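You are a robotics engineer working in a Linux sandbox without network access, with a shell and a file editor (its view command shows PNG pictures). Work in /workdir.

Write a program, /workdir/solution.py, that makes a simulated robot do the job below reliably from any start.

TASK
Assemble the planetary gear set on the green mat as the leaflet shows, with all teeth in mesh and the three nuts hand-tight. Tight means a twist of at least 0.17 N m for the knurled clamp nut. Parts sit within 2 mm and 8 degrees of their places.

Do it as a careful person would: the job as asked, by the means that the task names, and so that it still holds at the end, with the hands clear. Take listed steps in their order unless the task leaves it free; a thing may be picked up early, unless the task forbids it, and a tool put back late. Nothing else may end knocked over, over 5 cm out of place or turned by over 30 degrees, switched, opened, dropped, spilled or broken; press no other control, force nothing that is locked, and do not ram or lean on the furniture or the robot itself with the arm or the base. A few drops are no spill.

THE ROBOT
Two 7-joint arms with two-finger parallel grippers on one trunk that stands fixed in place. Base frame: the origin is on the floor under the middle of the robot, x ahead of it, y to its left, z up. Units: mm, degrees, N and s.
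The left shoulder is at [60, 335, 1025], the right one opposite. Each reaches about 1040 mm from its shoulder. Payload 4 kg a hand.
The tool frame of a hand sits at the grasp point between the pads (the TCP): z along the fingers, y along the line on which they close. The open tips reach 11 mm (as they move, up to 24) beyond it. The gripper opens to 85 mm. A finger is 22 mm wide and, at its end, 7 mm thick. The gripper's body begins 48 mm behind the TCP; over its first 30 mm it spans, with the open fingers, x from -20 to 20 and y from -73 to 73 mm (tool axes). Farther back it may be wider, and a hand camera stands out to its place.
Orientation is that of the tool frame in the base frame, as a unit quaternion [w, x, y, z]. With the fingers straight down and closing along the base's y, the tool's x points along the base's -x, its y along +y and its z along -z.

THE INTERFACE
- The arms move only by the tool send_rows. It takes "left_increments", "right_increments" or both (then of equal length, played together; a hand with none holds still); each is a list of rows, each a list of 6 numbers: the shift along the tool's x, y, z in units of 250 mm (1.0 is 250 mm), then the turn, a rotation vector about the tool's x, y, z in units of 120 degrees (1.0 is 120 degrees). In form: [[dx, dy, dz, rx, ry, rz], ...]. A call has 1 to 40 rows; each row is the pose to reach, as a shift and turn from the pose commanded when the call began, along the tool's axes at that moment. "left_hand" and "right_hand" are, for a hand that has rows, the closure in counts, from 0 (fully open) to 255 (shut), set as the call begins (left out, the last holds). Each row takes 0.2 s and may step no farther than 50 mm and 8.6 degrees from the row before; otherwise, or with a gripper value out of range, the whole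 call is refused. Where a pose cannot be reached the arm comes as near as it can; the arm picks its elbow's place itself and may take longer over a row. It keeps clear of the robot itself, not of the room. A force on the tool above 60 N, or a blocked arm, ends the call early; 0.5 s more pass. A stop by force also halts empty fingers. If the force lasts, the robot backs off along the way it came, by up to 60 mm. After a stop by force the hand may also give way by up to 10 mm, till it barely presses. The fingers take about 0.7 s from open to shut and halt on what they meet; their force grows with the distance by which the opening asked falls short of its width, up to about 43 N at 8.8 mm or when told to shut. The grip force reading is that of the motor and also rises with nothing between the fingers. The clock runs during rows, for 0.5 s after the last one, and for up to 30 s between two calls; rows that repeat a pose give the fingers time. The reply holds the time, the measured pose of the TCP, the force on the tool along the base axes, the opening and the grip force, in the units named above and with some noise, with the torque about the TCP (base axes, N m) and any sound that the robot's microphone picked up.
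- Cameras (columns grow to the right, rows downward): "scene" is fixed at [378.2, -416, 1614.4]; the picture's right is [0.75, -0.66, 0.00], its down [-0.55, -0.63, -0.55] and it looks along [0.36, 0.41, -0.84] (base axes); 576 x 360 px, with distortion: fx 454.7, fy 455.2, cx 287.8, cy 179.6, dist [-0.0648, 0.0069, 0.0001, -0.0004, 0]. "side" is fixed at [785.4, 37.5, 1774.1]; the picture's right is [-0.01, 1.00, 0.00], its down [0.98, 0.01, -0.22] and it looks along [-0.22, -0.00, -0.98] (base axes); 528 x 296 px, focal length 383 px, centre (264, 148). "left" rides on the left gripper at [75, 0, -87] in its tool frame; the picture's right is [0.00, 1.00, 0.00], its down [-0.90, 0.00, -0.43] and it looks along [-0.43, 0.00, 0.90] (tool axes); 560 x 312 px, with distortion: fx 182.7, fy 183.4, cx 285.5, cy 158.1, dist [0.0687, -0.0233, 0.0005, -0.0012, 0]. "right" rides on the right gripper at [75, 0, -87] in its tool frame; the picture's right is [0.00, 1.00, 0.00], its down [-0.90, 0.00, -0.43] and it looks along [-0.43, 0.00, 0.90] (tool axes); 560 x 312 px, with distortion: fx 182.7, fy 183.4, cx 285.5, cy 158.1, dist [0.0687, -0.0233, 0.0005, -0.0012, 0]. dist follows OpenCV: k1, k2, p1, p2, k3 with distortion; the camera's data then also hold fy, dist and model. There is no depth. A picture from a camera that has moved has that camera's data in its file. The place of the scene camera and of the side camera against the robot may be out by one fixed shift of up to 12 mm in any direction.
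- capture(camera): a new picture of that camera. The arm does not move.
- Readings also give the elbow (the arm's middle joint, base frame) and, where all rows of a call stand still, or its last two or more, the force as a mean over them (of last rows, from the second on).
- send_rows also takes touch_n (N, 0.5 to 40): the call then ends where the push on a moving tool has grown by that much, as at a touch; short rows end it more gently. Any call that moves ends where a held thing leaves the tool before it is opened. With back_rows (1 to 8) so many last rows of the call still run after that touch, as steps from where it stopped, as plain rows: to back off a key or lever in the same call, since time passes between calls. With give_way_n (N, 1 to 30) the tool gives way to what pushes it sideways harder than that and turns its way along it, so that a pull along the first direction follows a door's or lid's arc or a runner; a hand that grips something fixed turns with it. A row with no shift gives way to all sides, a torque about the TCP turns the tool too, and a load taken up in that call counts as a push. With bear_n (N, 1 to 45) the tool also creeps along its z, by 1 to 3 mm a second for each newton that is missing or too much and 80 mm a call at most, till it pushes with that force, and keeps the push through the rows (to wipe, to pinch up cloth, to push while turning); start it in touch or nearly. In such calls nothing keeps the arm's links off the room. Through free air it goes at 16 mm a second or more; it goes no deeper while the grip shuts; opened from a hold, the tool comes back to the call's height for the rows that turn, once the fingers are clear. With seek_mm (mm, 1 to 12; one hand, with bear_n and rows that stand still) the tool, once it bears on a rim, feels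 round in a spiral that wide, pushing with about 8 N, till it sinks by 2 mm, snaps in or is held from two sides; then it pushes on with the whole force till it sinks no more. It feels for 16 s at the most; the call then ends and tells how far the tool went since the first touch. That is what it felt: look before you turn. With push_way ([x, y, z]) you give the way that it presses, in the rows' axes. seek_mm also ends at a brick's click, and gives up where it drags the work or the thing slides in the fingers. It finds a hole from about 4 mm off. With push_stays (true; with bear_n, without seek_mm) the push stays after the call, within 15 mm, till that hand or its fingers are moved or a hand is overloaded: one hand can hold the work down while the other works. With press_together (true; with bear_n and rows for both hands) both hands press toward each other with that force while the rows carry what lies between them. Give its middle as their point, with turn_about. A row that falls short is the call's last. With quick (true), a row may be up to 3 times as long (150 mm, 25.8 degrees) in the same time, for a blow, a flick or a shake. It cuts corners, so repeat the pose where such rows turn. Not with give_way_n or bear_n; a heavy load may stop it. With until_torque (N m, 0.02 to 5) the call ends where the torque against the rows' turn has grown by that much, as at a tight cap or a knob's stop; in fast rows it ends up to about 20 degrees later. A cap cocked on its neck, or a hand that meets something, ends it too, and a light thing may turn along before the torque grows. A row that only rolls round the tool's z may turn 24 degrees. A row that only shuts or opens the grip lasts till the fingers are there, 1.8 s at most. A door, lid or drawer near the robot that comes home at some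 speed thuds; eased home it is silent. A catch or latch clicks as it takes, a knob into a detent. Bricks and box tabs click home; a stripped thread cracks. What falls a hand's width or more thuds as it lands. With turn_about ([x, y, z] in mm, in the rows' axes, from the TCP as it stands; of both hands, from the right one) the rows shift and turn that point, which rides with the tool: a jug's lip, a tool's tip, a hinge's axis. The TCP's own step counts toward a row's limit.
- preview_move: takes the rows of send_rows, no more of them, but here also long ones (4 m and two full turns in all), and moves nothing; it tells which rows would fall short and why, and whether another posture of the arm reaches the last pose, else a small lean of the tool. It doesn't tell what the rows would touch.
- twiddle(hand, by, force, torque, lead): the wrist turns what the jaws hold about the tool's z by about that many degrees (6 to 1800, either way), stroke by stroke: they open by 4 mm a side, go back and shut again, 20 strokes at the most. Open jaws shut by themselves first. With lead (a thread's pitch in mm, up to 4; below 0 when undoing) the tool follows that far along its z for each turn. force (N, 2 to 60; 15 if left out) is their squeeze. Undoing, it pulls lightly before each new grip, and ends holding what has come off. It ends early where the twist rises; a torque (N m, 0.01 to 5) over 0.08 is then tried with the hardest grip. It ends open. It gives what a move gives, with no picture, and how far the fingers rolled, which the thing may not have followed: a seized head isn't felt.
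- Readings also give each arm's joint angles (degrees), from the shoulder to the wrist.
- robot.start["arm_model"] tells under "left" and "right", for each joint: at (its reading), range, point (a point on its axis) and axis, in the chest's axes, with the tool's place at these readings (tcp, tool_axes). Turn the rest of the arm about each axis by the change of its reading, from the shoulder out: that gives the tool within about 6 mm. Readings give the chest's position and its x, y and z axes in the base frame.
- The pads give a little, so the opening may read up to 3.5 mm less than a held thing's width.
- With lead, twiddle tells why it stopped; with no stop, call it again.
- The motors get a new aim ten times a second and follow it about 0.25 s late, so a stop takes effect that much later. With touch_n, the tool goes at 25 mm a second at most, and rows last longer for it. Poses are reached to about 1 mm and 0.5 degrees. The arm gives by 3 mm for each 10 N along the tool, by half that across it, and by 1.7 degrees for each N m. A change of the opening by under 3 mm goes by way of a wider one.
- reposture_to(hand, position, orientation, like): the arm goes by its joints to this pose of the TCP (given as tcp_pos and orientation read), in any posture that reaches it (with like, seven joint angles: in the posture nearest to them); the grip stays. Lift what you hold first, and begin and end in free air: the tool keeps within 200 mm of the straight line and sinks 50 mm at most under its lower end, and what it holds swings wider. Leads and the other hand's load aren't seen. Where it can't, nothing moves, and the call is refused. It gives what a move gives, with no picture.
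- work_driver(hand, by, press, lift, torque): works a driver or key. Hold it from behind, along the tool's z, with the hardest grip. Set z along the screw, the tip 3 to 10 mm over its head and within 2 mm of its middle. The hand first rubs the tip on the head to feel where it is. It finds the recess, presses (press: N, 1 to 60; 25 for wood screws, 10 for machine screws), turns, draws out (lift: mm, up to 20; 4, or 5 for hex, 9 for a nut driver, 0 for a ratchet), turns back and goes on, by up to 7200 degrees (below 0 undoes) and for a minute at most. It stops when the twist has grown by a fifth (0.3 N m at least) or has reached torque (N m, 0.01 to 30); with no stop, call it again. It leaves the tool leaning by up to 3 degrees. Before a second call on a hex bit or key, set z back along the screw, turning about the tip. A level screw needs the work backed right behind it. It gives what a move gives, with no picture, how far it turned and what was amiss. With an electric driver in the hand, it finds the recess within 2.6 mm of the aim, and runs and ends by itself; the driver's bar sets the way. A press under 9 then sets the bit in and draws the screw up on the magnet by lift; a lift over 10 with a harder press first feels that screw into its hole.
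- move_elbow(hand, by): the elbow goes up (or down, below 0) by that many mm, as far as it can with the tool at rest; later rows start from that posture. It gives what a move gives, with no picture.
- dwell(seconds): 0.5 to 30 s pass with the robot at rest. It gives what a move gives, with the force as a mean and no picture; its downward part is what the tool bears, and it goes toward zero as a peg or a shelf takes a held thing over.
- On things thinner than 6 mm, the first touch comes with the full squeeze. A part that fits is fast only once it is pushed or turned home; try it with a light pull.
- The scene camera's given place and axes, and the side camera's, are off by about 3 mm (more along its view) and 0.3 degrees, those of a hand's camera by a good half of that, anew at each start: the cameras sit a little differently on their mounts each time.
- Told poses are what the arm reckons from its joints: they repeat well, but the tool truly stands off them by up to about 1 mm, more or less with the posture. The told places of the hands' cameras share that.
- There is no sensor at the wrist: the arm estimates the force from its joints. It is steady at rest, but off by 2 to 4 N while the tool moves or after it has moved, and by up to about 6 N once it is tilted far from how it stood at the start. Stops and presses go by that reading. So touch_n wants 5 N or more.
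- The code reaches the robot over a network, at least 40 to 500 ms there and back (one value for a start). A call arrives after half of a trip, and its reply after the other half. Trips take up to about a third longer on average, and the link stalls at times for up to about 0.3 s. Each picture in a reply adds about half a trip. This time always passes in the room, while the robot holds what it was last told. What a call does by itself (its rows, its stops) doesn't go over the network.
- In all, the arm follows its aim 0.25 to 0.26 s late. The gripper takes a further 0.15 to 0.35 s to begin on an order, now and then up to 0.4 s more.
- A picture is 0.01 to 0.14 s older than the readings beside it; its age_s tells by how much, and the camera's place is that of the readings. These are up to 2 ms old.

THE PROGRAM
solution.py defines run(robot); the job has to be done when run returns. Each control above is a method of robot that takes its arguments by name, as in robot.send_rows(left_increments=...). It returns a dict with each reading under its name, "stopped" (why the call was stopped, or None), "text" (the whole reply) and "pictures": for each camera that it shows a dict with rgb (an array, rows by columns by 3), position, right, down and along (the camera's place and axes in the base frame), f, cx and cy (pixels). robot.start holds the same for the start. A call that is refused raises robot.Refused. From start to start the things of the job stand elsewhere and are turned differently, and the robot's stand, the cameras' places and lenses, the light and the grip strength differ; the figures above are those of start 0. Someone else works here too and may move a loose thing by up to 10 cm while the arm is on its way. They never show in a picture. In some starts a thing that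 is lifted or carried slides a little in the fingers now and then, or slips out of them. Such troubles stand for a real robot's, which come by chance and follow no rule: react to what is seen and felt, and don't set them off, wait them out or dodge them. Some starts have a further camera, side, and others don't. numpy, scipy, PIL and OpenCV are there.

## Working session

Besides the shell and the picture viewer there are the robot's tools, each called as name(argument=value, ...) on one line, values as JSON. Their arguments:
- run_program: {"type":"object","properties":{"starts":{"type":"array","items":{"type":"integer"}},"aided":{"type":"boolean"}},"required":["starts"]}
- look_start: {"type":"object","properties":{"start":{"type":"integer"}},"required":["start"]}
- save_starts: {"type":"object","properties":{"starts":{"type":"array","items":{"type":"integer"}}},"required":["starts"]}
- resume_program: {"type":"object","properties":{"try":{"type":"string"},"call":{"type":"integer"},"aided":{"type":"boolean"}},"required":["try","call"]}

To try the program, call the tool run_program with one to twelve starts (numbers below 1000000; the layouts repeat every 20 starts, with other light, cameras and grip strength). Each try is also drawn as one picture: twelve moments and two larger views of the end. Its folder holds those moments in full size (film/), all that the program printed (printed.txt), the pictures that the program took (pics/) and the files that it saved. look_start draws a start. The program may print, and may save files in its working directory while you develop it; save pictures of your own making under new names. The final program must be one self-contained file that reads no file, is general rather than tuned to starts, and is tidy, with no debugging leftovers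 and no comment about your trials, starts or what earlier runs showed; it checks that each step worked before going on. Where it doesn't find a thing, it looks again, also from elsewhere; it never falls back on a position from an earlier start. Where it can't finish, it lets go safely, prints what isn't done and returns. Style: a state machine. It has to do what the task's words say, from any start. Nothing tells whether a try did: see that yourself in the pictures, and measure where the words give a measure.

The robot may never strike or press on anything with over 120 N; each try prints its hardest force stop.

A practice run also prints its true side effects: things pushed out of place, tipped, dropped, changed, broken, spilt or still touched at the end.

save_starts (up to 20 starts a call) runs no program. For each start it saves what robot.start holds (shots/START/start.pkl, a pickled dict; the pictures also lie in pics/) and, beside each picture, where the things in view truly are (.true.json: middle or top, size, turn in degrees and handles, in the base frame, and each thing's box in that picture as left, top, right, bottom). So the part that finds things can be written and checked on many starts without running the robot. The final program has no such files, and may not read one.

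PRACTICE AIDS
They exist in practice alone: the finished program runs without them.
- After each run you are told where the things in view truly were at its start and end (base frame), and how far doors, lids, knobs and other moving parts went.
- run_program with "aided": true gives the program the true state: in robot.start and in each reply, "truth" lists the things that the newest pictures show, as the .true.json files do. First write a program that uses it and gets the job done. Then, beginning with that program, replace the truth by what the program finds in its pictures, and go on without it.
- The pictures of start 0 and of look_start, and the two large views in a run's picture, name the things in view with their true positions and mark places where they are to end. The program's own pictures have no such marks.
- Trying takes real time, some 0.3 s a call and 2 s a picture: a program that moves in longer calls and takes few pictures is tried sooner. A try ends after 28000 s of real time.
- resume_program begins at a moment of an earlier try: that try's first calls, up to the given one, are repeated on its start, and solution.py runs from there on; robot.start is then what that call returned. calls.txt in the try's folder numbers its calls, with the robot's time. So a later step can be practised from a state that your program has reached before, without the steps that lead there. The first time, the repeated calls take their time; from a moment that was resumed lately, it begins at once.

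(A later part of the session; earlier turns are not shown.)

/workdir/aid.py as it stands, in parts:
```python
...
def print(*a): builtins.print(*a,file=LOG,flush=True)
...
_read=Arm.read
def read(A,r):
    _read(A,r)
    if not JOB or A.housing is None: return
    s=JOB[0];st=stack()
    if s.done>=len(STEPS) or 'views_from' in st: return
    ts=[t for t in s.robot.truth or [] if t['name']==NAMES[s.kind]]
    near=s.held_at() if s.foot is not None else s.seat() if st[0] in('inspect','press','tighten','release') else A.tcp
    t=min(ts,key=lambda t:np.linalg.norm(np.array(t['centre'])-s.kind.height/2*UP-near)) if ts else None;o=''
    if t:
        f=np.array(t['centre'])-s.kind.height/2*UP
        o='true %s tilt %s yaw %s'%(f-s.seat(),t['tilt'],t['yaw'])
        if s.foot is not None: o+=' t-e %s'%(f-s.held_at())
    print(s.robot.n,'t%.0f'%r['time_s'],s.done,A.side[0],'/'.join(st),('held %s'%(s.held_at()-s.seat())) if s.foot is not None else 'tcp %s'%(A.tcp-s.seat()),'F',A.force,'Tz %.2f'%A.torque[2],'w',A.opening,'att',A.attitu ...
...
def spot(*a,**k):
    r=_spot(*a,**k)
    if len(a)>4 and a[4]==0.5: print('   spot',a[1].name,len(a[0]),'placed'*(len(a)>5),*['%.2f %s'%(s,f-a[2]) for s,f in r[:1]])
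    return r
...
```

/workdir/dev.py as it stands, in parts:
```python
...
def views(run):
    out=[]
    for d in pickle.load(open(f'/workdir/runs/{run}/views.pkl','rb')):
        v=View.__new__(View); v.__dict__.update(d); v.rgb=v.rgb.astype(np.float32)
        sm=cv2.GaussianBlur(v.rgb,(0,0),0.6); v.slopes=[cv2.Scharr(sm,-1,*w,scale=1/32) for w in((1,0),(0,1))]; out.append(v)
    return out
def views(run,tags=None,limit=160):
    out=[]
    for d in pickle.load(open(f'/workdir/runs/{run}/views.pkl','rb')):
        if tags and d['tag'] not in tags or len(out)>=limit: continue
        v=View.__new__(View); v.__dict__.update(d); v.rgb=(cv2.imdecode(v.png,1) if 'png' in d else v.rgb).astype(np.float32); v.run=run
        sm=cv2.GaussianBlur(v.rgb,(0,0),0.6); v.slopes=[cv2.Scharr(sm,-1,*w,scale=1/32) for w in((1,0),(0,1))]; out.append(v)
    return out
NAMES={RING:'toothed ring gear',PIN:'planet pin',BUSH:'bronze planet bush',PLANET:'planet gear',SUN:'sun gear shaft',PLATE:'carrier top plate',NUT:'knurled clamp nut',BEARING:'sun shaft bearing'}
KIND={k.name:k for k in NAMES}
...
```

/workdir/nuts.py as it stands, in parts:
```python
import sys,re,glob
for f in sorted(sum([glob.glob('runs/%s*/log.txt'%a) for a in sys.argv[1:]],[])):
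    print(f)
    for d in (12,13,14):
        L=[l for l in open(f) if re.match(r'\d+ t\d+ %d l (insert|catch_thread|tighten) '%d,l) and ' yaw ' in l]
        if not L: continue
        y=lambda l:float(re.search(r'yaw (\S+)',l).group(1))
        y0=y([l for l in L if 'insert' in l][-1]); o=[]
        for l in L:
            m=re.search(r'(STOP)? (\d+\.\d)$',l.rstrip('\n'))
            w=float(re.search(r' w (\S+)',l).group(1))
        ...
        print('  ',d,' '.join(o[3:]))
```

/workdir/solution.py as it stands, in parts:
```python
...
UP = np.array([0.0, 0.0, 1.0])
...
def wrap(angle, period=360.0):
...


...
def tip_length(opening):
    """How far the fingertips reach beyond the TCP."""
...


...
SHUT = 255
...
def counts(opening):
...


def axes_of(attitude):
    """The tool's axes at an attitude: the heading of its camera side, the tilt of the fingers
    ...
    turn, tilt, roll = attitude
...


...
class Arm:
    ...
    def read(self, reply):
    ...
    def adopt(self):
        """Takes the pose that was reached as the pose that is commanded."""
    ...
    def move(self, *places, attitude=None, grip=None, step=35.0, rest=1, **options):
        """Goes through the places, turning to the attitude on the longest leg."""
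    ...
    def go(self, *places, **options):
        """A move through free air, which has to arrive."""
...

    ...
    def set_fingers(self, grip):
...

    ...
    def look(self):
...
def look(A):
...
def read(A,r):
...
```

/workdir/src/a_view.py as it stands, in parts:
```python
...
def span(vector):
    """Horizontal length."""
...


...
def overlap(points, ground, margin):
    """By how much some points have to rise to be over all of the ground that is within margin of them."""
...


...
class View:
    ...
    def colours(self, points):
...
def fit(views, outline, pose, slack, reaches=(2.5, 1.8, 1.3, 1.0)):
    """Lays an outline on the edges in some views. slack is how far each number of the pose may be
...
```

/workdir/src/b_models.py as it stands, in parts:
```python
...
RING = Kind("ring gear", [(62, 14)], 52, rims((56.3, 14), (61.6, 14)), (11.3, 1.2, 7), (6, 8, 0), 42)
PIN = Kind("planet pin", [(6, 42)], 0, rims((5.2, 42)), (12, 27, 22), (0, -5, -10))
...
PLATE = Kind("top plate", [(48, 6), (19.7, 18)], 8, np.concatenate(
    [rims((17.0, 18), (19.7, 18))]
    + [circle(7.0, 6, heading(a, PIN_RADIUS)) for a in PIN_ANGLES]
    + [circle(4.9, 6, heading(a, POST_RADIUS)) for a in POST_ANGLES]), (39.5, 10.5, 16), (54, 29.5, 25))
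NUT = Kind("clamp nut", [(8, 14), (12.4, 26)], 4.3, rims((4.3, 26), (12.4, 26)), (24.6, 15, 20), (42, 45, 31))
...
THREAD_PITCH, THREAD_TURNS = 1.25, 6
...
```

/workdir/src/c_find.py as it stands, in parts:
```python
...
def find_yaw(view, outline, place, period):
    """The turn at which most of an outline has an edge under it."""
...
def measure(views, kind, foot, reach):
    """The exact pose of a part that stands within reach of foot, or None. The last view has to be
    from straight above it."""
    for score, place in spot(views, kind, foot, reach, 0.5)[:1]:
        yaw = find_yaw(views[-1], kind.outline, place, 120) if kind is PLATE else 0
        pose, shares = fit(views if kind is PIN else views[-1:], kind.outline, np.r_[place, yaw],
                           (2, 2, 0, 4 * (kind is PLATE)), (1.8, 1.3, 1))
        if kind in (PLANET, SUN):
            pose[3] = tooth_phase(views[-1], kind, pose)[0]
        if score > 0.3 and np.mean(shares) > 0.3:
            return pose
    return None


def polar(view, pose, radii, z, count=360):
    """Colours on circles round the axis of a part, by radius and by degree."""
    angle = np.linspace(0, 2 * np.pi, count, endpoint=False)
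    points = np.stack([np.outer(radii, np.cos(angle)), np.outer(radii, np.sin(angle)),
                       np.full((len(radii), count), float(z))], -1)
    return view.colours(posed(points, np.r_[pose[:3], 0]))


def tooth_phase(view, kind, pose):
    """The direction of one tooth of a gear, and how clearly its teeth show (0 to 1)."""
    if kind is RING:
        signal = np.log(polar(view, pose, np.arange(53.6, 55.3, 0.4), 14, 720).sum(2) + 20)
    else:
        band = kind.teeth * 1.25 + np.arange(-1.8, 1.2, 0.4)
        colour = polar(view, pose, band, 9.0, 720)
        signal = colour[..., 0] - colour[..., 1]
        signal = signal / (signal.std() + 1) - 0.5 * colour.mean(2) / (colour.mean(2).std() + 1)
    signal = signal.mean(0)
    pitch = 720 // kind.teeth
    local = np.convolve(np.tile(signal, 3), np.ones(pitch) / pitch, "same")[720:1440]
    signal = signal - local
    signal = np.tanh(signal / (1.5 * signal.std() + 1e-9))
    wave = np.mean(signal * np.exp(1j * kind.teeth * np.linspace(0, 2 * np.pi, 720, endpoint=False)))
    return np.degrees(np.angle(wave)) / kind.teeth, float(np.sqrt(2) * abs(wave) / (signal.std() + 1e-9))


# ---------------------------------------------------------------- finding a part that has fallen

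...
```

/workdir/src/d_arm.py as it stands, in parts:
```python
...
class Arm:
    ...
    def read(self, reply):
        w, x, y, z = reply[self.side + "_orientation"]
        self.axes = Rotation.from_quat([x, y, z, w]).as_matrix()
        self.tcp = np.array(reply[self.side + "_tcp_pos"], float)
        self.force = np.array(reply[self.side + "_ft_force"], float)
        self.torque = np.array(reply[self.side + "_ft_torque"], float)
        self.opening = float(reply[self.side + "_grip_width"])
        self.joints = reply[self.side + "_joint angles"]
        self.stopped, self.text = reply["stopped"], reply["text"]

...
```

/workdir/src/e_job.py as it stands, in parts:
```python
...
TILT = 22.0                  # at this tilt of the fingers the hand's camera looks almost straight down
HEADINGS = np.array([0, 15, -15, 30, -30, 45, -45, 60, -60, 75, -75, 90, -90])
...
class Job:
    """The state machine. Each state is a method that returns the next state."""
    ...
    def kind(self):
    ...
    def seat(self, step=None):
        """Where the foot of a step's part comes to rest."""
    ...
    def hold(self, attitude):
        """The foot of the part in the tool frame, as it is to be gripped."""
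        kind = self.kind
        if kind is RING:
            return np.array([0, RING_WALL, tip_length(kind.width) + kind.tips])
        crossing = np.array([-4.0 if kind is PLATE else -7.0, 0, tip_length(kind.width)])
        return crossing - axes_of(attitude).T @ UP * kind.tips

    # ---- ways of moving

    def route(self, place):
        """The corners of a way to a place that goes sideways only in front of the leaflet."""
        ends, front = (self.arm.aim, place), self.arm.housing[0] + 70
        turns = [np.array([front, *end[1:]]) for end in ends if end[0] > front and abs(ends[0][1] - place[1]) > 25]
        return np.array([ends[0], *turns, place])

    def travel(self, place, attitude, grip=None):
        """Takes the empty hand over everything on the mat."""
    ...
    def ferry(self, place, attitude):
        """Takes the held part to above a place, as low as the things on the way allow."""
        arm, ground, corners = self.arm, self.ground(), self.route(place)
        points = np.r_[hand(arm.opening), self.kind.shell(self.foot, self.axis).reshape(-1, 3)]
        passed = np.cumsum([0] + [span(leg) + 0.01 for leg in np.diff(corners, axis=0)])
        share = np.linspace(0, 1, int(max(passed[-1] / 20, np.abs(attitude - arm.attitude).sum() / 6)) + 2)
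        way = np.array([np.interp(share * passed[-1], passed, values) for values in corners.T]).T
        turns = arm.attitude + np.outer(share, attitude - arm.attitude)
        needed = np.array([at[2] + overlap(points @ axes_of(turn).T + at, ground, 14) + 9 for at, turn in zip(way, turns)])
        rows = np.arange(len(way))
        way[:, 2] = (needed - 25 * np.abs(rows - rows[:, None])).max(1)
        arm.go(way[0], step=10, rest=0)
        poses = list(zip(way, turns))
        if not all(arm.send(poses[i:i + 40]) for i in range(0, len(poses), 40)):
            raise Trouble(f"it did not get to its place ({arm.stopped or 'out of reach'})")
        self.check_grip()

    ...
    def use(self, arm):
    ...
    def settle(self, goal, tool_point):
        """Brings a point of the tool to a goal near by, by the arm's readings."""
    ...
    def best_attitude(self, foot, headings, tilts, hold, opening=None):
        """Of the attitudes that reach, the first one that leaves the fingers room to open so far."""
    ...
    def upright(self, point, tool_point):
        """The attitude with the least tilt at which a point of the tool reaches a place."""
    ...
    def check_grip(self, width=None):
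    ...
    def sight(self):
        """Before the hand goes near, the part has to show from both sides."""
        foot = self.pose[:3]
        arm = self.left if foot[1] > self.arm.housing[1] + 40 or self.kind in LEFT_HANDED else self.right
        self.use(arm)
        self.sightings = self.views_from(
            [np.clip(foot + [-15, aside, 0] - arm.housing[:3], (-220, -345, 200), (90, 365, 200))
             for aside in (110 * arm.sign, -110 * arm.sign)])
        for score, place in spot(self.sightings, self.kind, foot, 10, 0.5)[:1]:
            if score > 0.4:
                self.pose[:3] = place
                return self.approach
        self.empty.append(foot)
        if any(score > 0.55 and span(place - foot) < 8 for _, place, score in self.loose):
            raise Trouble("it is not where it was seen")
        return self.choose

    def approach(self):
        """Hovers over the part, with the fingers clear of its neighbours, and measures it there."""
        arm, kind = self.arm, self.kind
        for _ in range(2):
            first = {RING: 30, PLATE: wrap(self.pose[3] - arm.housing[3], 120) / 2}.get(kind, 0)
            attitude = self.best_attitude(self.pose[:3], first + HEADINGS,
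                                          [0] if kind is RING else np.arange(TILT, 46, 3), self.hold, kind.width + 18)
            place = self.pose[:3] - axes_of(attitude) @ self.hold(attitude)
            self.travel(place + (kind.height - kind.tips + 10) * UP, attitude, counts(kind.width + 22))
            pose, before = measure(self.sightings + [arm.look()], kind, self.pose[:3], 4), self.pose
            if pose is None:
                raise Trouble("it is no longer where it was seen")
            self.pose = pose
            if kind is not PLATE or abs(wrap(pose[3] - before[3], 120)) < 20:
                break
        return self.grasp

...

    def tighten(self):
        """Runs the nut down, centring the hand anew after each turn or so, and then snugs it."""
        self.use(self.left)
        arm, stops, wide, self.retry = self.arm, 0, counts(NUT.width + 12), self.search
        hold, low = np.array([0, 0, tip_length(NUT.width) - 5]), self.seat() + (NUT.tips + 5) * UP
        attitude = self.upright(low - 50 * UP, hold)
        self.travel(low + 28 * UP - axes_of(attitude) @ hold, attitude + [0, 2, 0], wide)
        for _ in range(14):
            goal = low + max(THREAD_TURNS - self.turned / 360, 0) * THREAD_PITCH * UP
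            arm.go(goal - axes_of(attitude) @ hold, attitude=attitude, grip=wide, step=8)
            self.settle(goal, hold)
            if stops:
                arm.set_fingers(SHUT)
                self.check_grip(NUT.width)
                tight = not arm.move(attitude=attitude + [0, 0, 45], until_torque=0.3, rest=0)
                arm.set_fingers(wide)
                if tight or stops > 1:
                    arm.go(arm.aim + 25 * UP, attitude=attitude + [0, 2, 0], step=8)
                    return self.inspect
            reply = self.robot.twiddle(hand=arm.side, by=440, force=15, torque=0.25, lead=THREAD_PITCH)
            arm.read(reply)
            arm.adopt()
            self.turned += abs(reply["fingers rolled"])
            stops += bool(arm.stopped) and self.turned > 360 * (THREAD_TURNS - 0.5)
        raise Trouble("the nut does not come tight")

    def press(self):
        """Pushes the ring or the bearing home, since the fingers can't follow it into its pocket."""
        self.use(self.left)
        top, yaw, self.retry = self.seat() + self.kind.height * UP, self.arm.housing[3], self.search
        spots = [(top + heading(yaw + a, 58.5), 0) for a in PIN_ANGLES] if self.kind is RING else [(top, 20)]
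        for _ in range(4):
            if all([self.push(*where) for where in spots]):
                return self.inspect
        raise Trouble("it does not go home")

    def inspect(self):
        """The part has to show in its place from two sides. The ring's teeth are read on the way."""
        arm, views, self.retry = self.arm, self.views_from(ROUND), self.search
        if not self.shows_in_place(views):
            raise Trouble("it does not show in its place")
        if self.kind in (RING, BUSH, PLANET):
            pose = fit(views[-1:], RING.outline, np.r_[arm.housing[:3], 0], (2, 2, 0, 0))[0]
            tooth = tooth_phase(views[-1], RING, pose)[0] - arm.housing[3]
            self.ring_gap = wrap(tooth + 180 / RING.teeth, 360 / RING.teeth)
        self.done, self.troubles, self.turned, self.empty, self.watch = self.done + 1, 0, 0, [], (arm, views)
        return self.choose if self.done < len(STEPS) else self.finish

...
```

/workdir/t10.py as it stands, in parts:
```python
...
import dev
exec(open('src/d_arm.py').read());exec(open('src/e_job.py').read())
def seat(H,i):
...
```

```bash
cd /workdir && for s in 12 15 16; do echo $s; grep ">>" runs/030_start$s/log.txt | tail -14 | cut -c1-260; done; grep -h "tighten" runs/030_start16/log.txt | grep " w 24" | cut -c1-140
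```

```text
12
498    >> stopped: the twist at the wrist rose to the torque asked for
503    >> stopped in row 3 (left hand): the torque grew by the amount asked; the commanded pose is now the measured one
563    >> stopped: the twist at the wrist rose to the torque asked for
571    >> stopped: the twist at the wrist rose to the torque asked for
574    >> stopped in row 3 (left hand): the torque grew by the amount asked; the commanded pose is now the measured one
629    >> stopped: the twist at the wrist rose to the torque asked for
634    >> stopped: the twist at the wrist rose to the torque asked for
637    >> stopped in row 3 (left hand): the torque grew by the amount asked; the commanded pose is now the measured one
15
372    >> stopped in row 10 (right hand): the held thing left the tool; the commanded pose is now the measured one
454    >> stopped in row 10 (right hand): the held thing left the tool; the commanded pose is now the measured one
648    >> stopped: the twist at the wrist rose to the torque asked for
654    >> stopped in row 3 (left hand): the torque grew by the amount asked; the commanded pose is now the measured one
706    >> stopped: the twist at the wrist rose to the torque asked for
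711    >> stopped in row 3 (left hand): the torque grew by the amount asked; the commanded pose is now the measured one
771    >> stopped: the twist at the wrist rose to the torque asked for
777    >> stopped in row 3 (left hand): the torque grew by the amount asked; the commanded pose is now the measured one
16
665    >> stopped: the twist at the wrist rose to the torque asked for
689    >> stopped: the twist at the wrist rose to the torque asked for
748    >> stopped: the twist at the wrist rose to the torque asked for
773    >> stopped: the twist at the wrist rose to the torque asked for
836    >> stopped: the twist at the wrist rose to the torque asked for
856    >> stopped: the twist at the wrist rose to the torque asked for
670 t1636 12 l tighten/set_fingers tcp [-0.5  0.5 39.9] F [ 0.3  1.2 -0.4] Tz -0.07 w 24.8 att [-21.   0.   0.] q [21 70  0 22  0 86  0] tru
671 t1638 12 l tighten tcp [ 0.4  0.6 39.8] F [2.3 1.9 0.6] Tz -0.06 w 24.4 att [-21.   0.   0.] q [20 71 -4 21  4 87 44] true [1.  0.4 1. ]
678 t1690 12 l tighten/set_fingers tcp [ 1.   0.1 39.5] F [ 0.1 -2.3  1. ] Tz -0.16 w 24.8 att [-21.   0.   0.] q [20 71  0 21  0 87  0] tru
679 t1692 12 l tighten tcp [ 1.1 -0.2 39.4] F [ 0.9  0.8 -0.5] Tz 0.02 w 24.4 att [-21.   0.   0.] q [20 71 -4 21  4 87 44] true [1.  0.4 1.
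686 t1759 12 l tighten/set_fingers tcp [-0.1  0.1 39.4] F [0.  1.  1.1] Tz -0.05 w 24.8 att [-21.   0.   0.] q [21 70  1 23 -1 86  0] true [
687 t1761 12 l tighten tcp [ 0.5  0.4 39.9] F [1.1 1.9 0.5] Tz -0.15 w 24.4 att [-21.   0.   0.] q [20 70 -3 23  3 85 44] true [1.  0.4 1. ]
693 t1810 12 l tighten/set_fingers tcp [ 0.3  0.2 39.6] F [-0.7  0.8  0.5] Tz 0.05 w 24.8 att [-21.   0.   0.] q [21 71  1 21  0 87  0] true
694 t1812 12 l tighten tcp [ 0.6  0.5 39.5] F [2.7 3.3 0.1] Tz -0.08 w 24.4 att [-21.   0.   0.] q [20 70 -3 23  3 86 44] true [1.  0.4 1. ]
752 t2106 13 l tighten/set_fingers tcp [ 0.4  0.4 39.3] F [0.3 1.7 0.1] Tz -0.06 w 24.8 att [-26.   0.   0.] q [25 60  0 45  0 73  0] true [
753 t2108 13 l tighten tcp [ 0.5  0.5 39.1] F [ 3.   1.5 -0.1] Tz -0.08 w 24.8 att [-26.   0.   0.] q [22 61 -9 44  8 74 41] true [0.9 0.2 1
757 t2162 13 l tighten/set_fingers tcp [ 0.   0.5 38.9] F [0.7 1.4 0.7] Tz -0.09 w 24.8 att [-26.   0.   0.] q [25 60  0 45  0 73  0] true [
758 t2164 13 l tighten tcp [ 0.6  0.2 38.9] F [3.  0.5 0.3] Tz -0.04 w 24.8 att [-26.   0.   0.] q [22 61 -9 44  8 74 41] true [0.9 0.2 1. ]
762 t2213 13 l tighten/set_fingers tcp [ 0.1  0.6 39.5] F [-0.3  2.   0.8] Tz -0.02 w 24.8 att [-26.   0.   0.] q [25 61 -1 44  0 74  0] tru
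763 t2216 13 l tighten tcp [ 0.7  0.5 39.1] F [-0.7  2.7 -0.6] Tz 0.03 w 24.8 att [-26.   0.   0.] q [22 62 -9 43  8 75 41] true [0.9 0.2 1.
770 t2292 13 l tighten/set_fingers tcp [ 0.5  0.4 39. ] F [ 1.9  1.6 -0.3] Tz 0.05 w 24.4 att [-26.   0.   0.] q [22 61 -8 45  7 74 -3] true
771 t2294 13 l tighten tcp [ 0.4  0.8 39. ] F [3.1 1.4 0. ] Tz 0.01 w 24.8 att [-26.   0.   0.] q [ 20  61 -16  45  15  74  38] true [0.9 0.
778 t2335 13 l tighten/set_fingers tcp [ 0.8  0.2 39.5] F [0.4 2.3 0.2] Tz 0.11 w 24.4 att [-26.   0.   0.] q [23 61 -5 44  4 74 -1] true [0
779 t2337 13 l tighten tcp [ 0.8  0.1 39.6] F [1.6 2.  0.4] Tz -0.03 w 24.8 att [-26.   0.   0.] q [ 21  61 -13  44  12  74  39] true [0.9 0
841 t2603 14 l tighten/set_fingers tcp [-1.2  1.  39.2] F [0.1 1.  0.2] Tz -0.09 w 24.0 att [-26.   5.   0.] q [25 70  0 23  0 80  0] true [
847 t2654 14 l tighten/set_fingers tcp [-1.3  0.8 39.8] F [1.1 1.6 0.2] Tz 0.02 w 24.4 att [-26.   5.   0.] q [26 70  0 23  0 81  0] true [ 
853 t2741 14 l tighten/set_fingers tcp [-1.7  1.1 39. ] F [-1.1  0.   0. ] Tz 0.11 w 24.4 att [-26.   5.   0.] q [25 70  0 23  0 80  0] true
859 t2782 14 l tighten/set_fingers tcp [-1.   1.1 40.1] F [0.5 1.9 0.3] Tz -0.09 w 24.4 att [-26.   5.   0.] q [25 70  0 23  0 80  0] true [
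```

```bash
cd /workdir && python3 nuts.py 01 02 2>/dev/null | head -80
```

```text
runs/023_start2/log.txt
runs/023_start3/log.txt
```

```bash
cd /workdir && for f in runs/0[12]*/log.txt runs/03*/log.txt; do grep -H " 11 [lr] \(grasp/set_fingers\|carry/settle\|carry/ferry\)" $f | sed 's/.*runs\///; s/\/log.txt//' | awk '{k=$5; if(k!=p){print}; p=k}' | sed 's/F \[.*\] Tz [-0-9.]* //; s/q \[[^]]*\]//' | cut -c1-210; done | tail -60
```

```text
030_start12:440 t796 11 l grasp/set_fingers tcp [ 57.4 162.7 -26.1] w 39.6 att [23. 22.  0.]  true [ 61.3 168.2 -58.8] tilt 0 yaw -164.0  
030_start12:441 t798 11 l carry/ferry held [ 60.9 165.1 -50.3] w 39.6 att [23. 22.  0.]  true [ 60.3 168.2 -49.8] tilt 0 yaw -164.0 t-e [-0.5  3.1  0.5]  
030_start12:443 t801 11 l carry/settle held [-0.2 -0.  36.6] w 39.6 att [-23.  22.   0.]  true [ 1.3  3.2 37.2] tilt 0 yaw 150.0 t-e [1.5 3.3 0.6]  
030_start14:516 t945 11 l grasp/set_fingers tcp [ 56.4 152.9 -25.4] w 39.6 att [21. 22.  0.]  true [ 60.8 158.8 -59.3] tilt 0 yaw -167.0  
030_start14:517 t946 11 l carry/ferry held [ 60.  154.7 -50.9] w 39.6 att [21. 22.  0.]  true [ 60.8 158.8 -51.3] tilt 0 yaw -167.0 t-e [ 0.9  4.1 -0.4]  
030_start14:519 t950 11 l carry/settle held [-0.6  0.1 35.4] w 38.9 att [-21.  22.   0.]  true [ 2.8  2.8 34.7] tilt 1 yaw 146.0 t-e [ 3.5  2.7 -0.7]  
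030_start14:608 t1088 11 r grasp/set_fingers tcp [ -93.5 -271.5  -26.3] w 38.9 att [ 0. 22.  0.]  true [ -85.6 -269.2  -59.6] tilt 0 yaw 135.0  
030_start14:609 t1089 11 r carry/ferry held [ -88.  -271.2  -49.9] w 38.9 att [ 0. 22.  0.]  true [ -85.6 -269.2  -50.6] tilt 0 yaw 135.0 t-e [ 2.4  2.  -0.7]  
030_start14:611 t1094 11 r carry/settle held [ 0.5  0.1 36.8] w 38.9 att [15. 22.  0.]  true [ 2.4  2.8 36.4] tilt 0 yaw 150.0 t-e [ 1.9  2.7 -0.4]  
030_start15:589 t1057 11 l grasp/set_fingers tcp [ 53.3 183.  -25. ] w 38.7 att [16. 22.  0.]  true [ 58.3 188.4 -59.2] tilt 0 yaw -178.0  
030_start15:590 t1058 11 l carry/ferry held [ 58.8 186.  -50.4] w 38.7 att [16. 22.  0.]  true [ 58.3 189.4 -50.2] tilt 0 yaw -177.0 t-e [-0.5  3.4  0.2]  
030_start15:592 t1062 11 l carry/settle held [-0.2 -0.1 36.1] w 38.7 att [-16.  22.   0.]  true [ 1.3  2.4 35.8] tilt 0 yaw 150.0 t-e [ 1.5  2.4 -0.3]  
030_start16:499 t934 11 l grasp/set_fingers tcp [ 56.2 168.4 -25.2] w 39.2 att [20. 22.  0.]  true [ 60.9 174.1 -58. ] tilt 0 yaw -170.0  
030_start16:500 t935 11 l carry/ferry held [ 60.5 170.4 -51. ] w 39.2 att [20. 22.  0.]  true [ 60.9 174.1 -50. ] tilt 0 yaw -170.0 t-e [0.5 3.7 1. ]  
030_start16:502 t939 11 l carry/settle held [-0.5 -0.5 35.9] w 38.8 att [-20.  22.   0.]  true [ 0.9  2.1 36. ] tilt 1 yaw 147.0 t-e [1.5 2.6 0.1]  
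030_start16:592 t1080 11 r grasp/set_fingers tcp [ -98.1 -269.3  -27.7] w 38.8 att [-0. 22.  0.]  true [ -89.8 -266.7  -59.7] tilt 0 yaw 135.0  
030_start16:593 t1081 11 r carry/ferry held [ -92.6 -269.8  -48.3] w 38.4 att [-0. 22.  0.]  true [ -89.8 -266.7  -47.7] tilt 0 yaw 135.0 t-e [2.8 3.1 0.6]  
030_start16:595 t1086 11 r carry/settle held [ 0.   0.2 36.4] w 38.4 att [15. 22.  0.]  true [ 2.2  3.3 37.3] tilt 0 yaw 150.0 t-e [2.2 3.1 0.9]  
```

```bash
cd /workdir && cat dd.py; cat dev.py | head -40; grep -n "no longer" runs/030*/log.txt
```

```text
from dev import *
def drops(run):
    V=views(run,['scan','survey','inspect','after'],400); last={}; out=[]; i=0; prevT=None
    key=lambda v:(v.side,)+tuple(np.round((v.tcp-v.H[:3])/1).astype(int))
    pool=[]
    cur=[]
    for v in V:
        if v.H is None: continue
        if v.tag=='after':
            ref=[w for w in pool if w.side==v.side and np.linalg.norm(w.tcp-v.tcp)<3]
            v.ref=ref[-1] if ref else None; cur.append(v)
            if len(cur)==13: out.append(cur); pool+=cur; cur=[]
        else: pool.append(v)
    res=[]
    for W in out:
        k=KIND[W[0].kind]; refT={tuple(t['centre']) for v in W if v.ref for t in v.ref.truth if t['name']==NAMES[k]}
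        T={tuple(t['centre']):t for v in W for t in v.truth if t['name']==NAMES[k]}
        t=max(T.values(),key=lambda t:min([np.linalg.norm(np.array(t['centre'])-c) for c in refT],default=0)) if T else None
        res.append((k,t,W))
    return res
import glob,pickle,json
from PIL import Image
for f in sorted(glob.glob('/workdir/src/[a-c]_*.py')): exec(compile(open(f).read(),f,'exec'))
np.set_printoptions(precision=2,suppress=True,linewidth=170)
def save(name,ims,cols=None):
    if isinstance(ims,np.ndarray): ims=[ims]
    cols=cols or len(ims); h=max(i.shape[0] for i in ims); w=max(i.shape[1] for i in ims)
    W=np.zeros((h*((len(ims)+cols-1)//cols),w*cols,3),np.uint8)
    for k,i in enumerate(ims):
        if i.ndim==2: i=np.dstack([i]*3)
        W[(k//cols)*h:(k//cols)*h+i.shape[0],(k%cols)*w:(k%cols)*w+i.shape[1]]=np.clip(i,0,255)
    Image.fromarray(W).save(name)
def crop(v,c,half,size=300,pts=(),gain=1.0,text=None):
    u=v.project(np.array(c,float)) if len(c)==3 else np.array(c,float); sc=size/2/half; o=u-half
    im=cv2.warpAffine(v.rgb,np.array([[1/sc,0,o[0]],[0,1/sc,o[1]]]),(size,size),flags=cv2.INTER_CUBIC|cv2.WARP_INVERSE_MAP)
    im=np.clip(im*gain,0,255).astype(np.uint8)
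    for X,col in zip(pts,[(255,0,0),(0,255,255),(255,255,0),(255,0,255)]*5):
        X=np.asarray(X); X=X[:,0] if X.ndim==3 else X
        for a,b in (v.project(X)-o)*sc: cv2.circle(im,(int(round(a)),int(round(b))),1,col,-1)
    if text: cv2.putText(im,text,(3,14),0,.45,(255,255,255),1)
    return im
def flat(v,c,half,res=.15):
    g=np.arange(-half,half,res);Y,X=np.meshgrid(g+c[1],g+c[0]);return v.colours(np.stack([X,Y,np.full_like(X,c[2])],-1))
def loadpic(path):
    p=json.load(open(path.replace('.png','.json'))); p['rgb']=np.array(Image.open(path).convert('RGB')); return p
DATA=['runs/007_start0/data.pkl']+sorted(glob.glob('runs/008*/data.pkl'))
def dataset(f,side,mount=np.zeros(6)):
    T,D=pickle.load(open(f,'rb')); P=[p for p in D if p['side']==side]
    b=np.mean([p['tcp']-View(p,np.zeros(6),0,0).tcp for p in P],0)
    V=[View(p,mount,b,p['w']) for p in P]
    for v,p in zip(V,P):
        v.tag=p['tag'];v.t=p['t'];v.truth=p.get('truth') or [dict(t,centre=[578,216,737]) if 'ring g' in t['name'] and p['tag']!='survey' and p['tag']!='cal' else t for t in T]
    return V
def views(run):
    out=[]
    for d in pickle.load(open(f'/workdir/runs/{run}/views.pkl','rb')):
        v=View.__new__(View); v.__dict__.update(d); v.rgb=v.rgb.astype(np.float32)
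        sm=cv2.GaussianBlur(v.rgb,(0,0),0.6); v.slopes=[cv2.Scharr(sm,-1,*w,scale=1/32) for w in((1,0),(0,1))]; out.append(v)
    return out
def views(run,tags=None,limit=160):
runs/030_start15/log.txt:9:ring gear: it is no longer where it was seen
runs/030_start16/log.txt:54:planet pin: it is no longer where it was seen
```

```bash
cd /workdir && sed -n 40,70p dev.py; sed -n 45,56p runs/030_start16/log.txt | cut -c1-200
cat > t18.py <<'E'
from dev import *
import sys
for run in ['030_start16','030_start15','030_start14','030_start12']:
    V=views(run,['sight','approach'],200)
    S=[]
    for v in V:
        if v.tag=='sight': S=(S+[v])[-2:]; continue
        k=KIND[v.kind]; W=S+[v]
        for score,place in spot(W,k,v.pose[:3],4,0.5)[:1]:
            yaw = find_yaw(v, k.outline, place, 120) if k is PLATE else 0
            pose, shares = fit(W if k is PIN else W[-1:], k.outline, np.r_[place, yaw],(2, 2, 0, 4 * (k is PLATE)), (1.8, 1.3, 1))
            t=min([t for t in v.truth if t['name']==NAMES[k]],key=lambda t:span(np.array(t['centre'])-place))
            if k is PIN or np.mean(shares)<0.55: print(run,k.name,round(score,2),np.round(shares,2),'fit-spot',(pose[:2]-place[:2]).round(1),'true-fit',(np.array(t['centre'][:2])-pose[:2]).round(1))
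E
python3 t18.py
```

```text
def views(run,tags=None,limit=160):
    out=[]
    for d in pickle.load(open(f'/workdir/runs/{run}/views.pkl','rb')):
        if tags and d['tag'] not in tags or len(out)>=limit: continue
        v=View.__new__(View); v.__dict__.update(d); v.rgb=(cv2.imdecode(v.png,1) if 'png' in d else v.rgb).astype(np.float32); v.run=run
        sm=cv2.GaussianBlur(v.rgb,(0,0),0.6); v.slopes=[cv2.Scharr(sm,-1,*w,scale=1/32) for w in((1,0),(0,1))]; out.append(v)
    return out
NAMES={RING:'toothed ring gear',PIN:'planet pin',BUSH:'bronze planet bush',PLANET:'planet gear',SUN:'sun gear shaft',PLATE:'carrier top plate',NUT:'knurled clamp nut',BEARING:'sun shaft bearing'}
KIND={k.name:k for k in NAMES}
def surveys():
    cal=pickle.load(open('cal3.pkl','rb'));S=[]
    for f in DATA:
        V=[v for side in('left','right') for v in dataset(f,side,cal[f,side][0]) if v.tag=='survey']
        S.append((f,V,pickle.load(open(f,'rb'))[0]))
    for r in sorted(glob.glob('runs/02[0-9]_*/views.pkl')+glob.glob('runs/018_*/views.pkl')):
        V=views(r.split('/')[1],['scan'])
        if V: S.append((r,V,V[-1].truth))
    return S
def trues(T,k):
    o=[]
    for t in T:
        if t['name']==NAMES[k]:
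            c=np.array(t['centre'],float)
            o.append(c)
    return o
def note(*a): NOTES.append(a)
NOTES=[]
   spot ring gear 1 placed 0.66 [0.  1.5 0. ]
   spot ring gear 1 placed
   spot ring gear 1 placed 0.66 [ 0.  -0.5  0. ]
   spot ring gear 1 placed 0.64 [-1.  0.  0.]
   spot ring gear 1 placed 0.49 [ 0.  -0.5  0. ]
124 t280 1 l sight/use/park/travel tcp [-257.7  360.2  208.6] F [ 0.3 -0.5 -1.1] Tz 0.01 w 85.2 att [ 0. 25.  0.] q [-22  22 -18  96   7  62   2] true [ -92.8 -135.   -19. ] tilt 0 yaw 137.0  
   spot planet pin 2  0.69 [ 0.5 -0.5  0. ]
129 t290 1 r approach/travel tcp [ -47.  -135.5   56. ] F [ 0.   0.8 -0.2] Tz 0.01 w 33.5 att [ 0. 25.  0.] q [ 18  50 -11  78  32  34 -47] true [ -43.5 -134.9  -20.7] tilt 0 yaw -13.0  
   spot planet pin 3  0.62 [-0.5  0.   0. ]
planet pin: it is no longer where it was seen
131 t291 1 r recover/rest tcp [ -46.9 -135.6   55.9] F [-0.1  0.4 -0.1] Tz 0.03 w 33.5 att [ 0. 22.  0.] q [ 18  50 -11  78  32  34 -47] true [ -43.5 -134.9  -20.7] tilt 0 yaw -13.0  
132 t293 1 r recover/let_go tcp [ -46.9 -135.6   55.9] F [ 0.   0.4 -0.2] Tz 0.08 w 40.8 att [ 0. 22. -0.] q [ 18  50 -11  78  32  34 -47] true [ -43.5 -134.9  -20.7] tilt 0 yaw -13.0  
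030_start16 planet pin 0.62 [0.11 0.22 0.56] fit-spot [-0.2 -0.5] true-fit [0.4 1.3]
030_start16 planet pin 0.64 [0.67 0.11 0.37] fit-spot [-0.2  1.4] true-fit [ 0.9 -0.6]
030_start16 planet pin 0.85 [0.52 0.67 0.74] fit-spot [0.4 0.1] true-fit [0.3 0.6]
030_start16 planet pin 0.79 [0.67 0.26 0.26] fit-spot [-0.4  0.3] true-fit [0.6 0.4]
030_start16 planet gear 0.81 [0.55] fit-spot [ 0.1 -0.1] true-fit [-0.3  0.3]
030_start16 planet gear 0.82 [0.54] fit-spot [-0.1  0.1] true-fit [-0.2  1.2]
030_start15 ring gear 0.54 [0.05] fit-spot [-0.3  0.1] true-fit [-37.9  35.7]
030_start15 planet pin 0.69 [0.48 0.52 0.37] fit-spot [-0.3 -0.1] true-fit [ 0.8 -0.1]
030_start15 planet pin 0.84 [0.44 0.74 0.67] fit-spot [0.7 0.2] true-fit [0.4 0. ]
030_start15 planet pin 0.79 [0.41 0.59 0.33] fit-spot [-0.  -0.2] true-fit [ 0.6 -0. ]
030_start15 planet gear 0.83 [0.5] fit-spot [ 0.2 -0.1] true-fit [0.3 0.4]
030_start15 planet gear 0.84 [0.4] fit-spot [ 0.1 -0.2] true-fit [-0.1  0.5]
030_start15 planet gear 0.76 [0.44] fit-spot [ 0.3 -0.9] true-fit [-0.3  0.7]
030_start15 planet gear 0.82 [0.44] fit-spot [-0.3  0.2] true-fit [ 0.3 -0.4]
030_start15 bearing 0.63 [0.53] fit-spot [0.1 0.3] true-fit [-0.5  0. ]
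030_start14 planet pin 0.63 [0.11 1.   0.52] fit-spot [ 0.3 -0.8] true-fit [0.6 0.6]
030_start14 planet pin 0.74 [0.48 0.33 1.  ] fit-spot [-0.   0.1] true-fit [ 1.  -0.3]
030_start14 planet pin 0.63 [0.11 1.   0.56] fit-spot [ 0.5 -0.9] true-fit [0.5 0.7]
030_start14 planet gear 0.84 [0.54] fit-spot [-0.6  0.4] true-fit [ 1.1 -0.6]
030_start14 bearing 0.79 [0.44] fit-spot [-0.1  0.2] true-fit [0.5 0.1]
030_start12 planet pin 0.61 [0.19 1.   0.41] fit-spot [ 0.6 -0.5] true-fit [0.2 0.4]
030_start12 planet pin 0.71 [0.19 0.48 0.59] fit-spot [ 0.3 -0.5] true-fit [0.5 0.4]
030_start12 planet pin 0.59 [1.   0.22 0.52] fit-spot [0.1 0.8] true-fit [ 0.7 -1.4]
```

```bash
cd /workdir && cp -r src src_030 && python3 - <<'E'
import re
def sub(f,a,b):
    s=open(f).read(); assert s.count(a)==1,(f,a); open(f,'w').write(s.replace(a,b))
J='src/e_job.py'
sub(J,'''        for _ in range(2):
            first = {RING: 30, PLATE: wrap(self.pose[3] - arm.housing[3], 120) / 2}.get(kind, 0)
            attitude = self.best_attitude(self.pose[:3], first + HEADINGS,
                                          [0] if kind is RING else np.arange(TILT, 46, 3), self.hold, kind.width + 18)
''','''        for _ in range(2 if kind is PLATE else 1):
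            attitude = self.best_attitude(self.pose[:3], self.grip_headings(),
                                          [0] if kind is RING else np.arange(TILT, 46, 3), self.hold, kind.width + 18)
''')
sub(J,'''            pose, before = measure(self.sightings + [arm.look()], kind, self.pose[:3], 4), self.pose
''','''            pose = measure(self.sightings + [arm.look()], kind, self.pose[:3], 4)
''')
sub(J,'''            self.pose = pose
            if kind is not PLATE or abs(wrap(pose[3] - before[3], 120)) < 20:
                break
''','''            self.pose = pose
''')
sub(J,'''    # ---- ways of moving
''','''    def grip_headings(self):
        """The hand's headings for gripping the part, best first. The plate's boss is taken by its flats."""
        if self.kind is not PLATE:
            return HEADINGS + 30 * (self.kind is RING)
        halfway = wrap(self.pose[3] - self.arm.housing[3], 120) / 2
        return halfway + wrap(self.pose[3] - halfway - 15, 30) + 2 * HEADINGS[:5]

    # ---- ways of moving
''')
a=open(J).read()
old=a[a.index('    def tighten(self):'):a.index('    def press(self):')]
sub(J,old,'''    def tighten(self):
        """Runs the nut down, centring the hand anew after each turn or so, and snugs it with the hardest
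        grip until the twist has risen twice."""
        self.use(self.left)
        arm, rises, wide, self.retry = self.arm, 0, counts(NUT.width + 12), self.search
        hold, low = np.array([0, 0, tip_length(NUT.width) - 5]), self.seat() + (NUT.tips + 5) * UP
        attitude = self.upright(low - 50 * UP, hold)
        self.travel(low + 28 * UP - axes_of(attitude) @ hold, attitude + [0, 2, 0], wide)
        for _ in range(12):
            goal = low + max(THREAD_TURNS - self.turned / 360, 0) * THREAD_PITCH * UP
            arm.go(goal - axes_of(attitude) @ hold, attitude=attitude, grip=wide, step=8)
            self.settle(goal, hold)
            seated = rises or self.turned > 360 * (THREAD_TURNS + 0.25)
            if seated:
                arm.set_fingers(SHUT)
                self.check_grip(NUT.width)
                rises += not arm.move(attitude=attitude + [0, 0, 45], until_torque=0.3, rest=0)
                arm.set_fingers(wide)
            if rises > 1:
                break
            reply = self.robot.twiddle(hand=arm.side, by=440, force=60 if seated else 15, torque=0.25,
                                       lead=THREAD_PITCH)
            arm.read(reply)
            arm.adopt()
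            self.turned += abs(reply["fingers rolled"])
            rises += bool(arm.stopped) and self.turned > 360 * (THREAD_TURNS - 0.5)
        else:
            print("A clamp nut is only as tight as the fingers can turn it before they slide.")
        arm.go(arm.aim + 25 * UP, attitude=attitude + [0, 2, 0], step=8)
        return self.inspect

''')
sub('src/b_models.py','(39.5, 10.5, 16)','(39, 10.5, 16)')
sub('src/c_find.py','np.mean(shares) > 0.3','max(shares[-1], np.mean(shares)) > 0.3')
E
cat > final.py <<'E'


def run(robot):
    Job(robot).run()
E
./build.sh final.py; awk 'length>120{print FILENAME":"FNR": "length}' src/*.py; python3 -m pyflakes solution.py 2>&1 | head; python3 - <<'E'
import re
s=open('/workdir/solution.py').read()
for n in set(re.findall(r'def (\w+)',s))|set(re.findall(r'^([A-Z_]+)\b',s,re.M))|set(re.findall(r'self\.(\w+)',s)):
    if len(re.findall(r'\b%s\b'%n,s))<2: print('unused',n)
E
head -20 solution.py
```

```text
src/e_job.py:168: 123
python3.13: No module named pyflakes
from functools import cached_property

import cv2
import numpy as np
from scipy.ndimage import maximum_filter
from scipy.optimize import least_squares
from scipy.spatial.transform import Rotation

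UP = np.array([0.0, 0.0, 1.0])


def rot(axis, degrees):
    return Rotation.from_euler(axis, degrees, degrees=True).as_matrix()


def heading(degrees, length=1.0):
    return length * np.array([np.cos(np.radians(degrees)), np.sin(np.radians(degrees)), 0.0])


def bearing_of(vector):
```

```bash
cd /workdir && python3 - <<'E'
def sub(f,a,b):
    s=open(f).read(); assert s.count(a)==1,(f,a); open(f,'w').write(s.replace(a,b))
J='src/e_job.py'; F='src/c_find.py'
sub(J,'''        needed = np.array([at[2] + overlap(points @ axes_of(turn).T + at, ground, 14) + 9 for at, turn in zip(way, turns)])
''','''        needed = 9 + way[:, 2] + [overlap(points @ axes_of(turn).T + at, ground, 14) for at, turn in zip(way, turns)]
''')
sub(J,'tooth_phase(views[-1], RING, pose)[0]','tooth_phase(views[-1], RING, pose)')
sub(F,'tooth_phase(views[-1], kind, pose)[0]','tooth_phase(views[-1], kind, pose)')
a=open(F).read()
old=a[a.index('def polar('):a.index('# ---------------------------------------------------------------- finding a part that has fallen')]
sub(F,old,'''def tooth_phase(view, kind, pose):
    """The direction of one tooth of a gear, from the colours on circles through its teeth."""
    angle = np.linspace(0, 2 * np.pi, 720, endpoint=False)
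    radii, z = (np.arange(53.6, 55.3, 0.4), 14) if kind is RING else (kind.teeth * 1.25 + np.arange(-1.8, 1.2, 0.4), 9)
    colour = view.colours(pose[:3] + z * UP + radii[:, None, None] * np.c_[np.cos(angle), np.sin(angle), 0 * angle])
    if kind is RING:
        signal = np.log(colour.sum(2) + 20).mean(0)
    else:
        warmth, light = colour[..., 0] - colour[..., 1], colour.mean(2)
        signal = (warmth / (warmth.std() + 1) - 0.5 * light / (light.std() + 1)).mean(0)
    pitch = 720 // kind.teeth
    signal = signal - np.convolve(np.tile(signal, 3), np.ones(pitch) / pitch, "same")[720:1440]
    signal = np.tanh(signal / (1.5 * signal.std() + 1e-9))
    return np.angle(np.mean(signal * np.exp(1j * kind.teeth * angle)), deg=True) / kind.teeth


''')
sub('src/d_arm.py','''        self.force = np.array(reply[self.side + "_ft_force"], float)
        self.torque = np.array(reply[self.side + "_ft_torque"], float)
''','')
sub('aid.py','''    _read(A,r)
''','''    _read(A,r); A.force=np.array(r[A.side+'_ft_force']); A.torque=np.array(r[A.side+'_ft_torque'])
''')
sub('src/a_view.py','from functools import cached_property\n','''"""Assembles the planetary gear set: ring, pins, bushes, planets, sun, top plate, nuts and bearing.

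The hand cameras find and measure each part. It is lowered into its place by touch and then checked
by sight. A part that was moved or has slipped is looked for again and picked up where it lies.
Lengths are in mm and angles in degrees; places are in the base frame unless a comment says otherwise.
"""
from functools import cached_property
''')
E
./build.sh final.py; awk 'length>120{print FILENAME":"FNR": "length}' src/*.py
cat > t19.py <<'E'
from dev import *
old={}
for f in sorted(glob.glob('/workdir/src_030/[a-c]_*.py')): exec(compile(open(f).read(),f,'exec'),old)
for v in views('030_start12',['approach','inspect'],120):
    k=KIND[v.kind]
    if v.tag=='approach' and k.teeth: print(k.name,tooth_phase(v,k,v.pose),old['tooth_phase'](v,[q for q in old['PARTS'] if q.name==k.name][0],v.pose)[0])
E
python3 t19.py
```

```text
ring gear -0.6876881259099953 -0.6876881259099953
planet gear -6.2871838505058495 -6.2871838505058495
planet gear 5.265473159181658 5.265473159181658
planet gear 9.29031272174837 9.29031272174837
sun shaft 12.075913066122853 12.075913066122853
```

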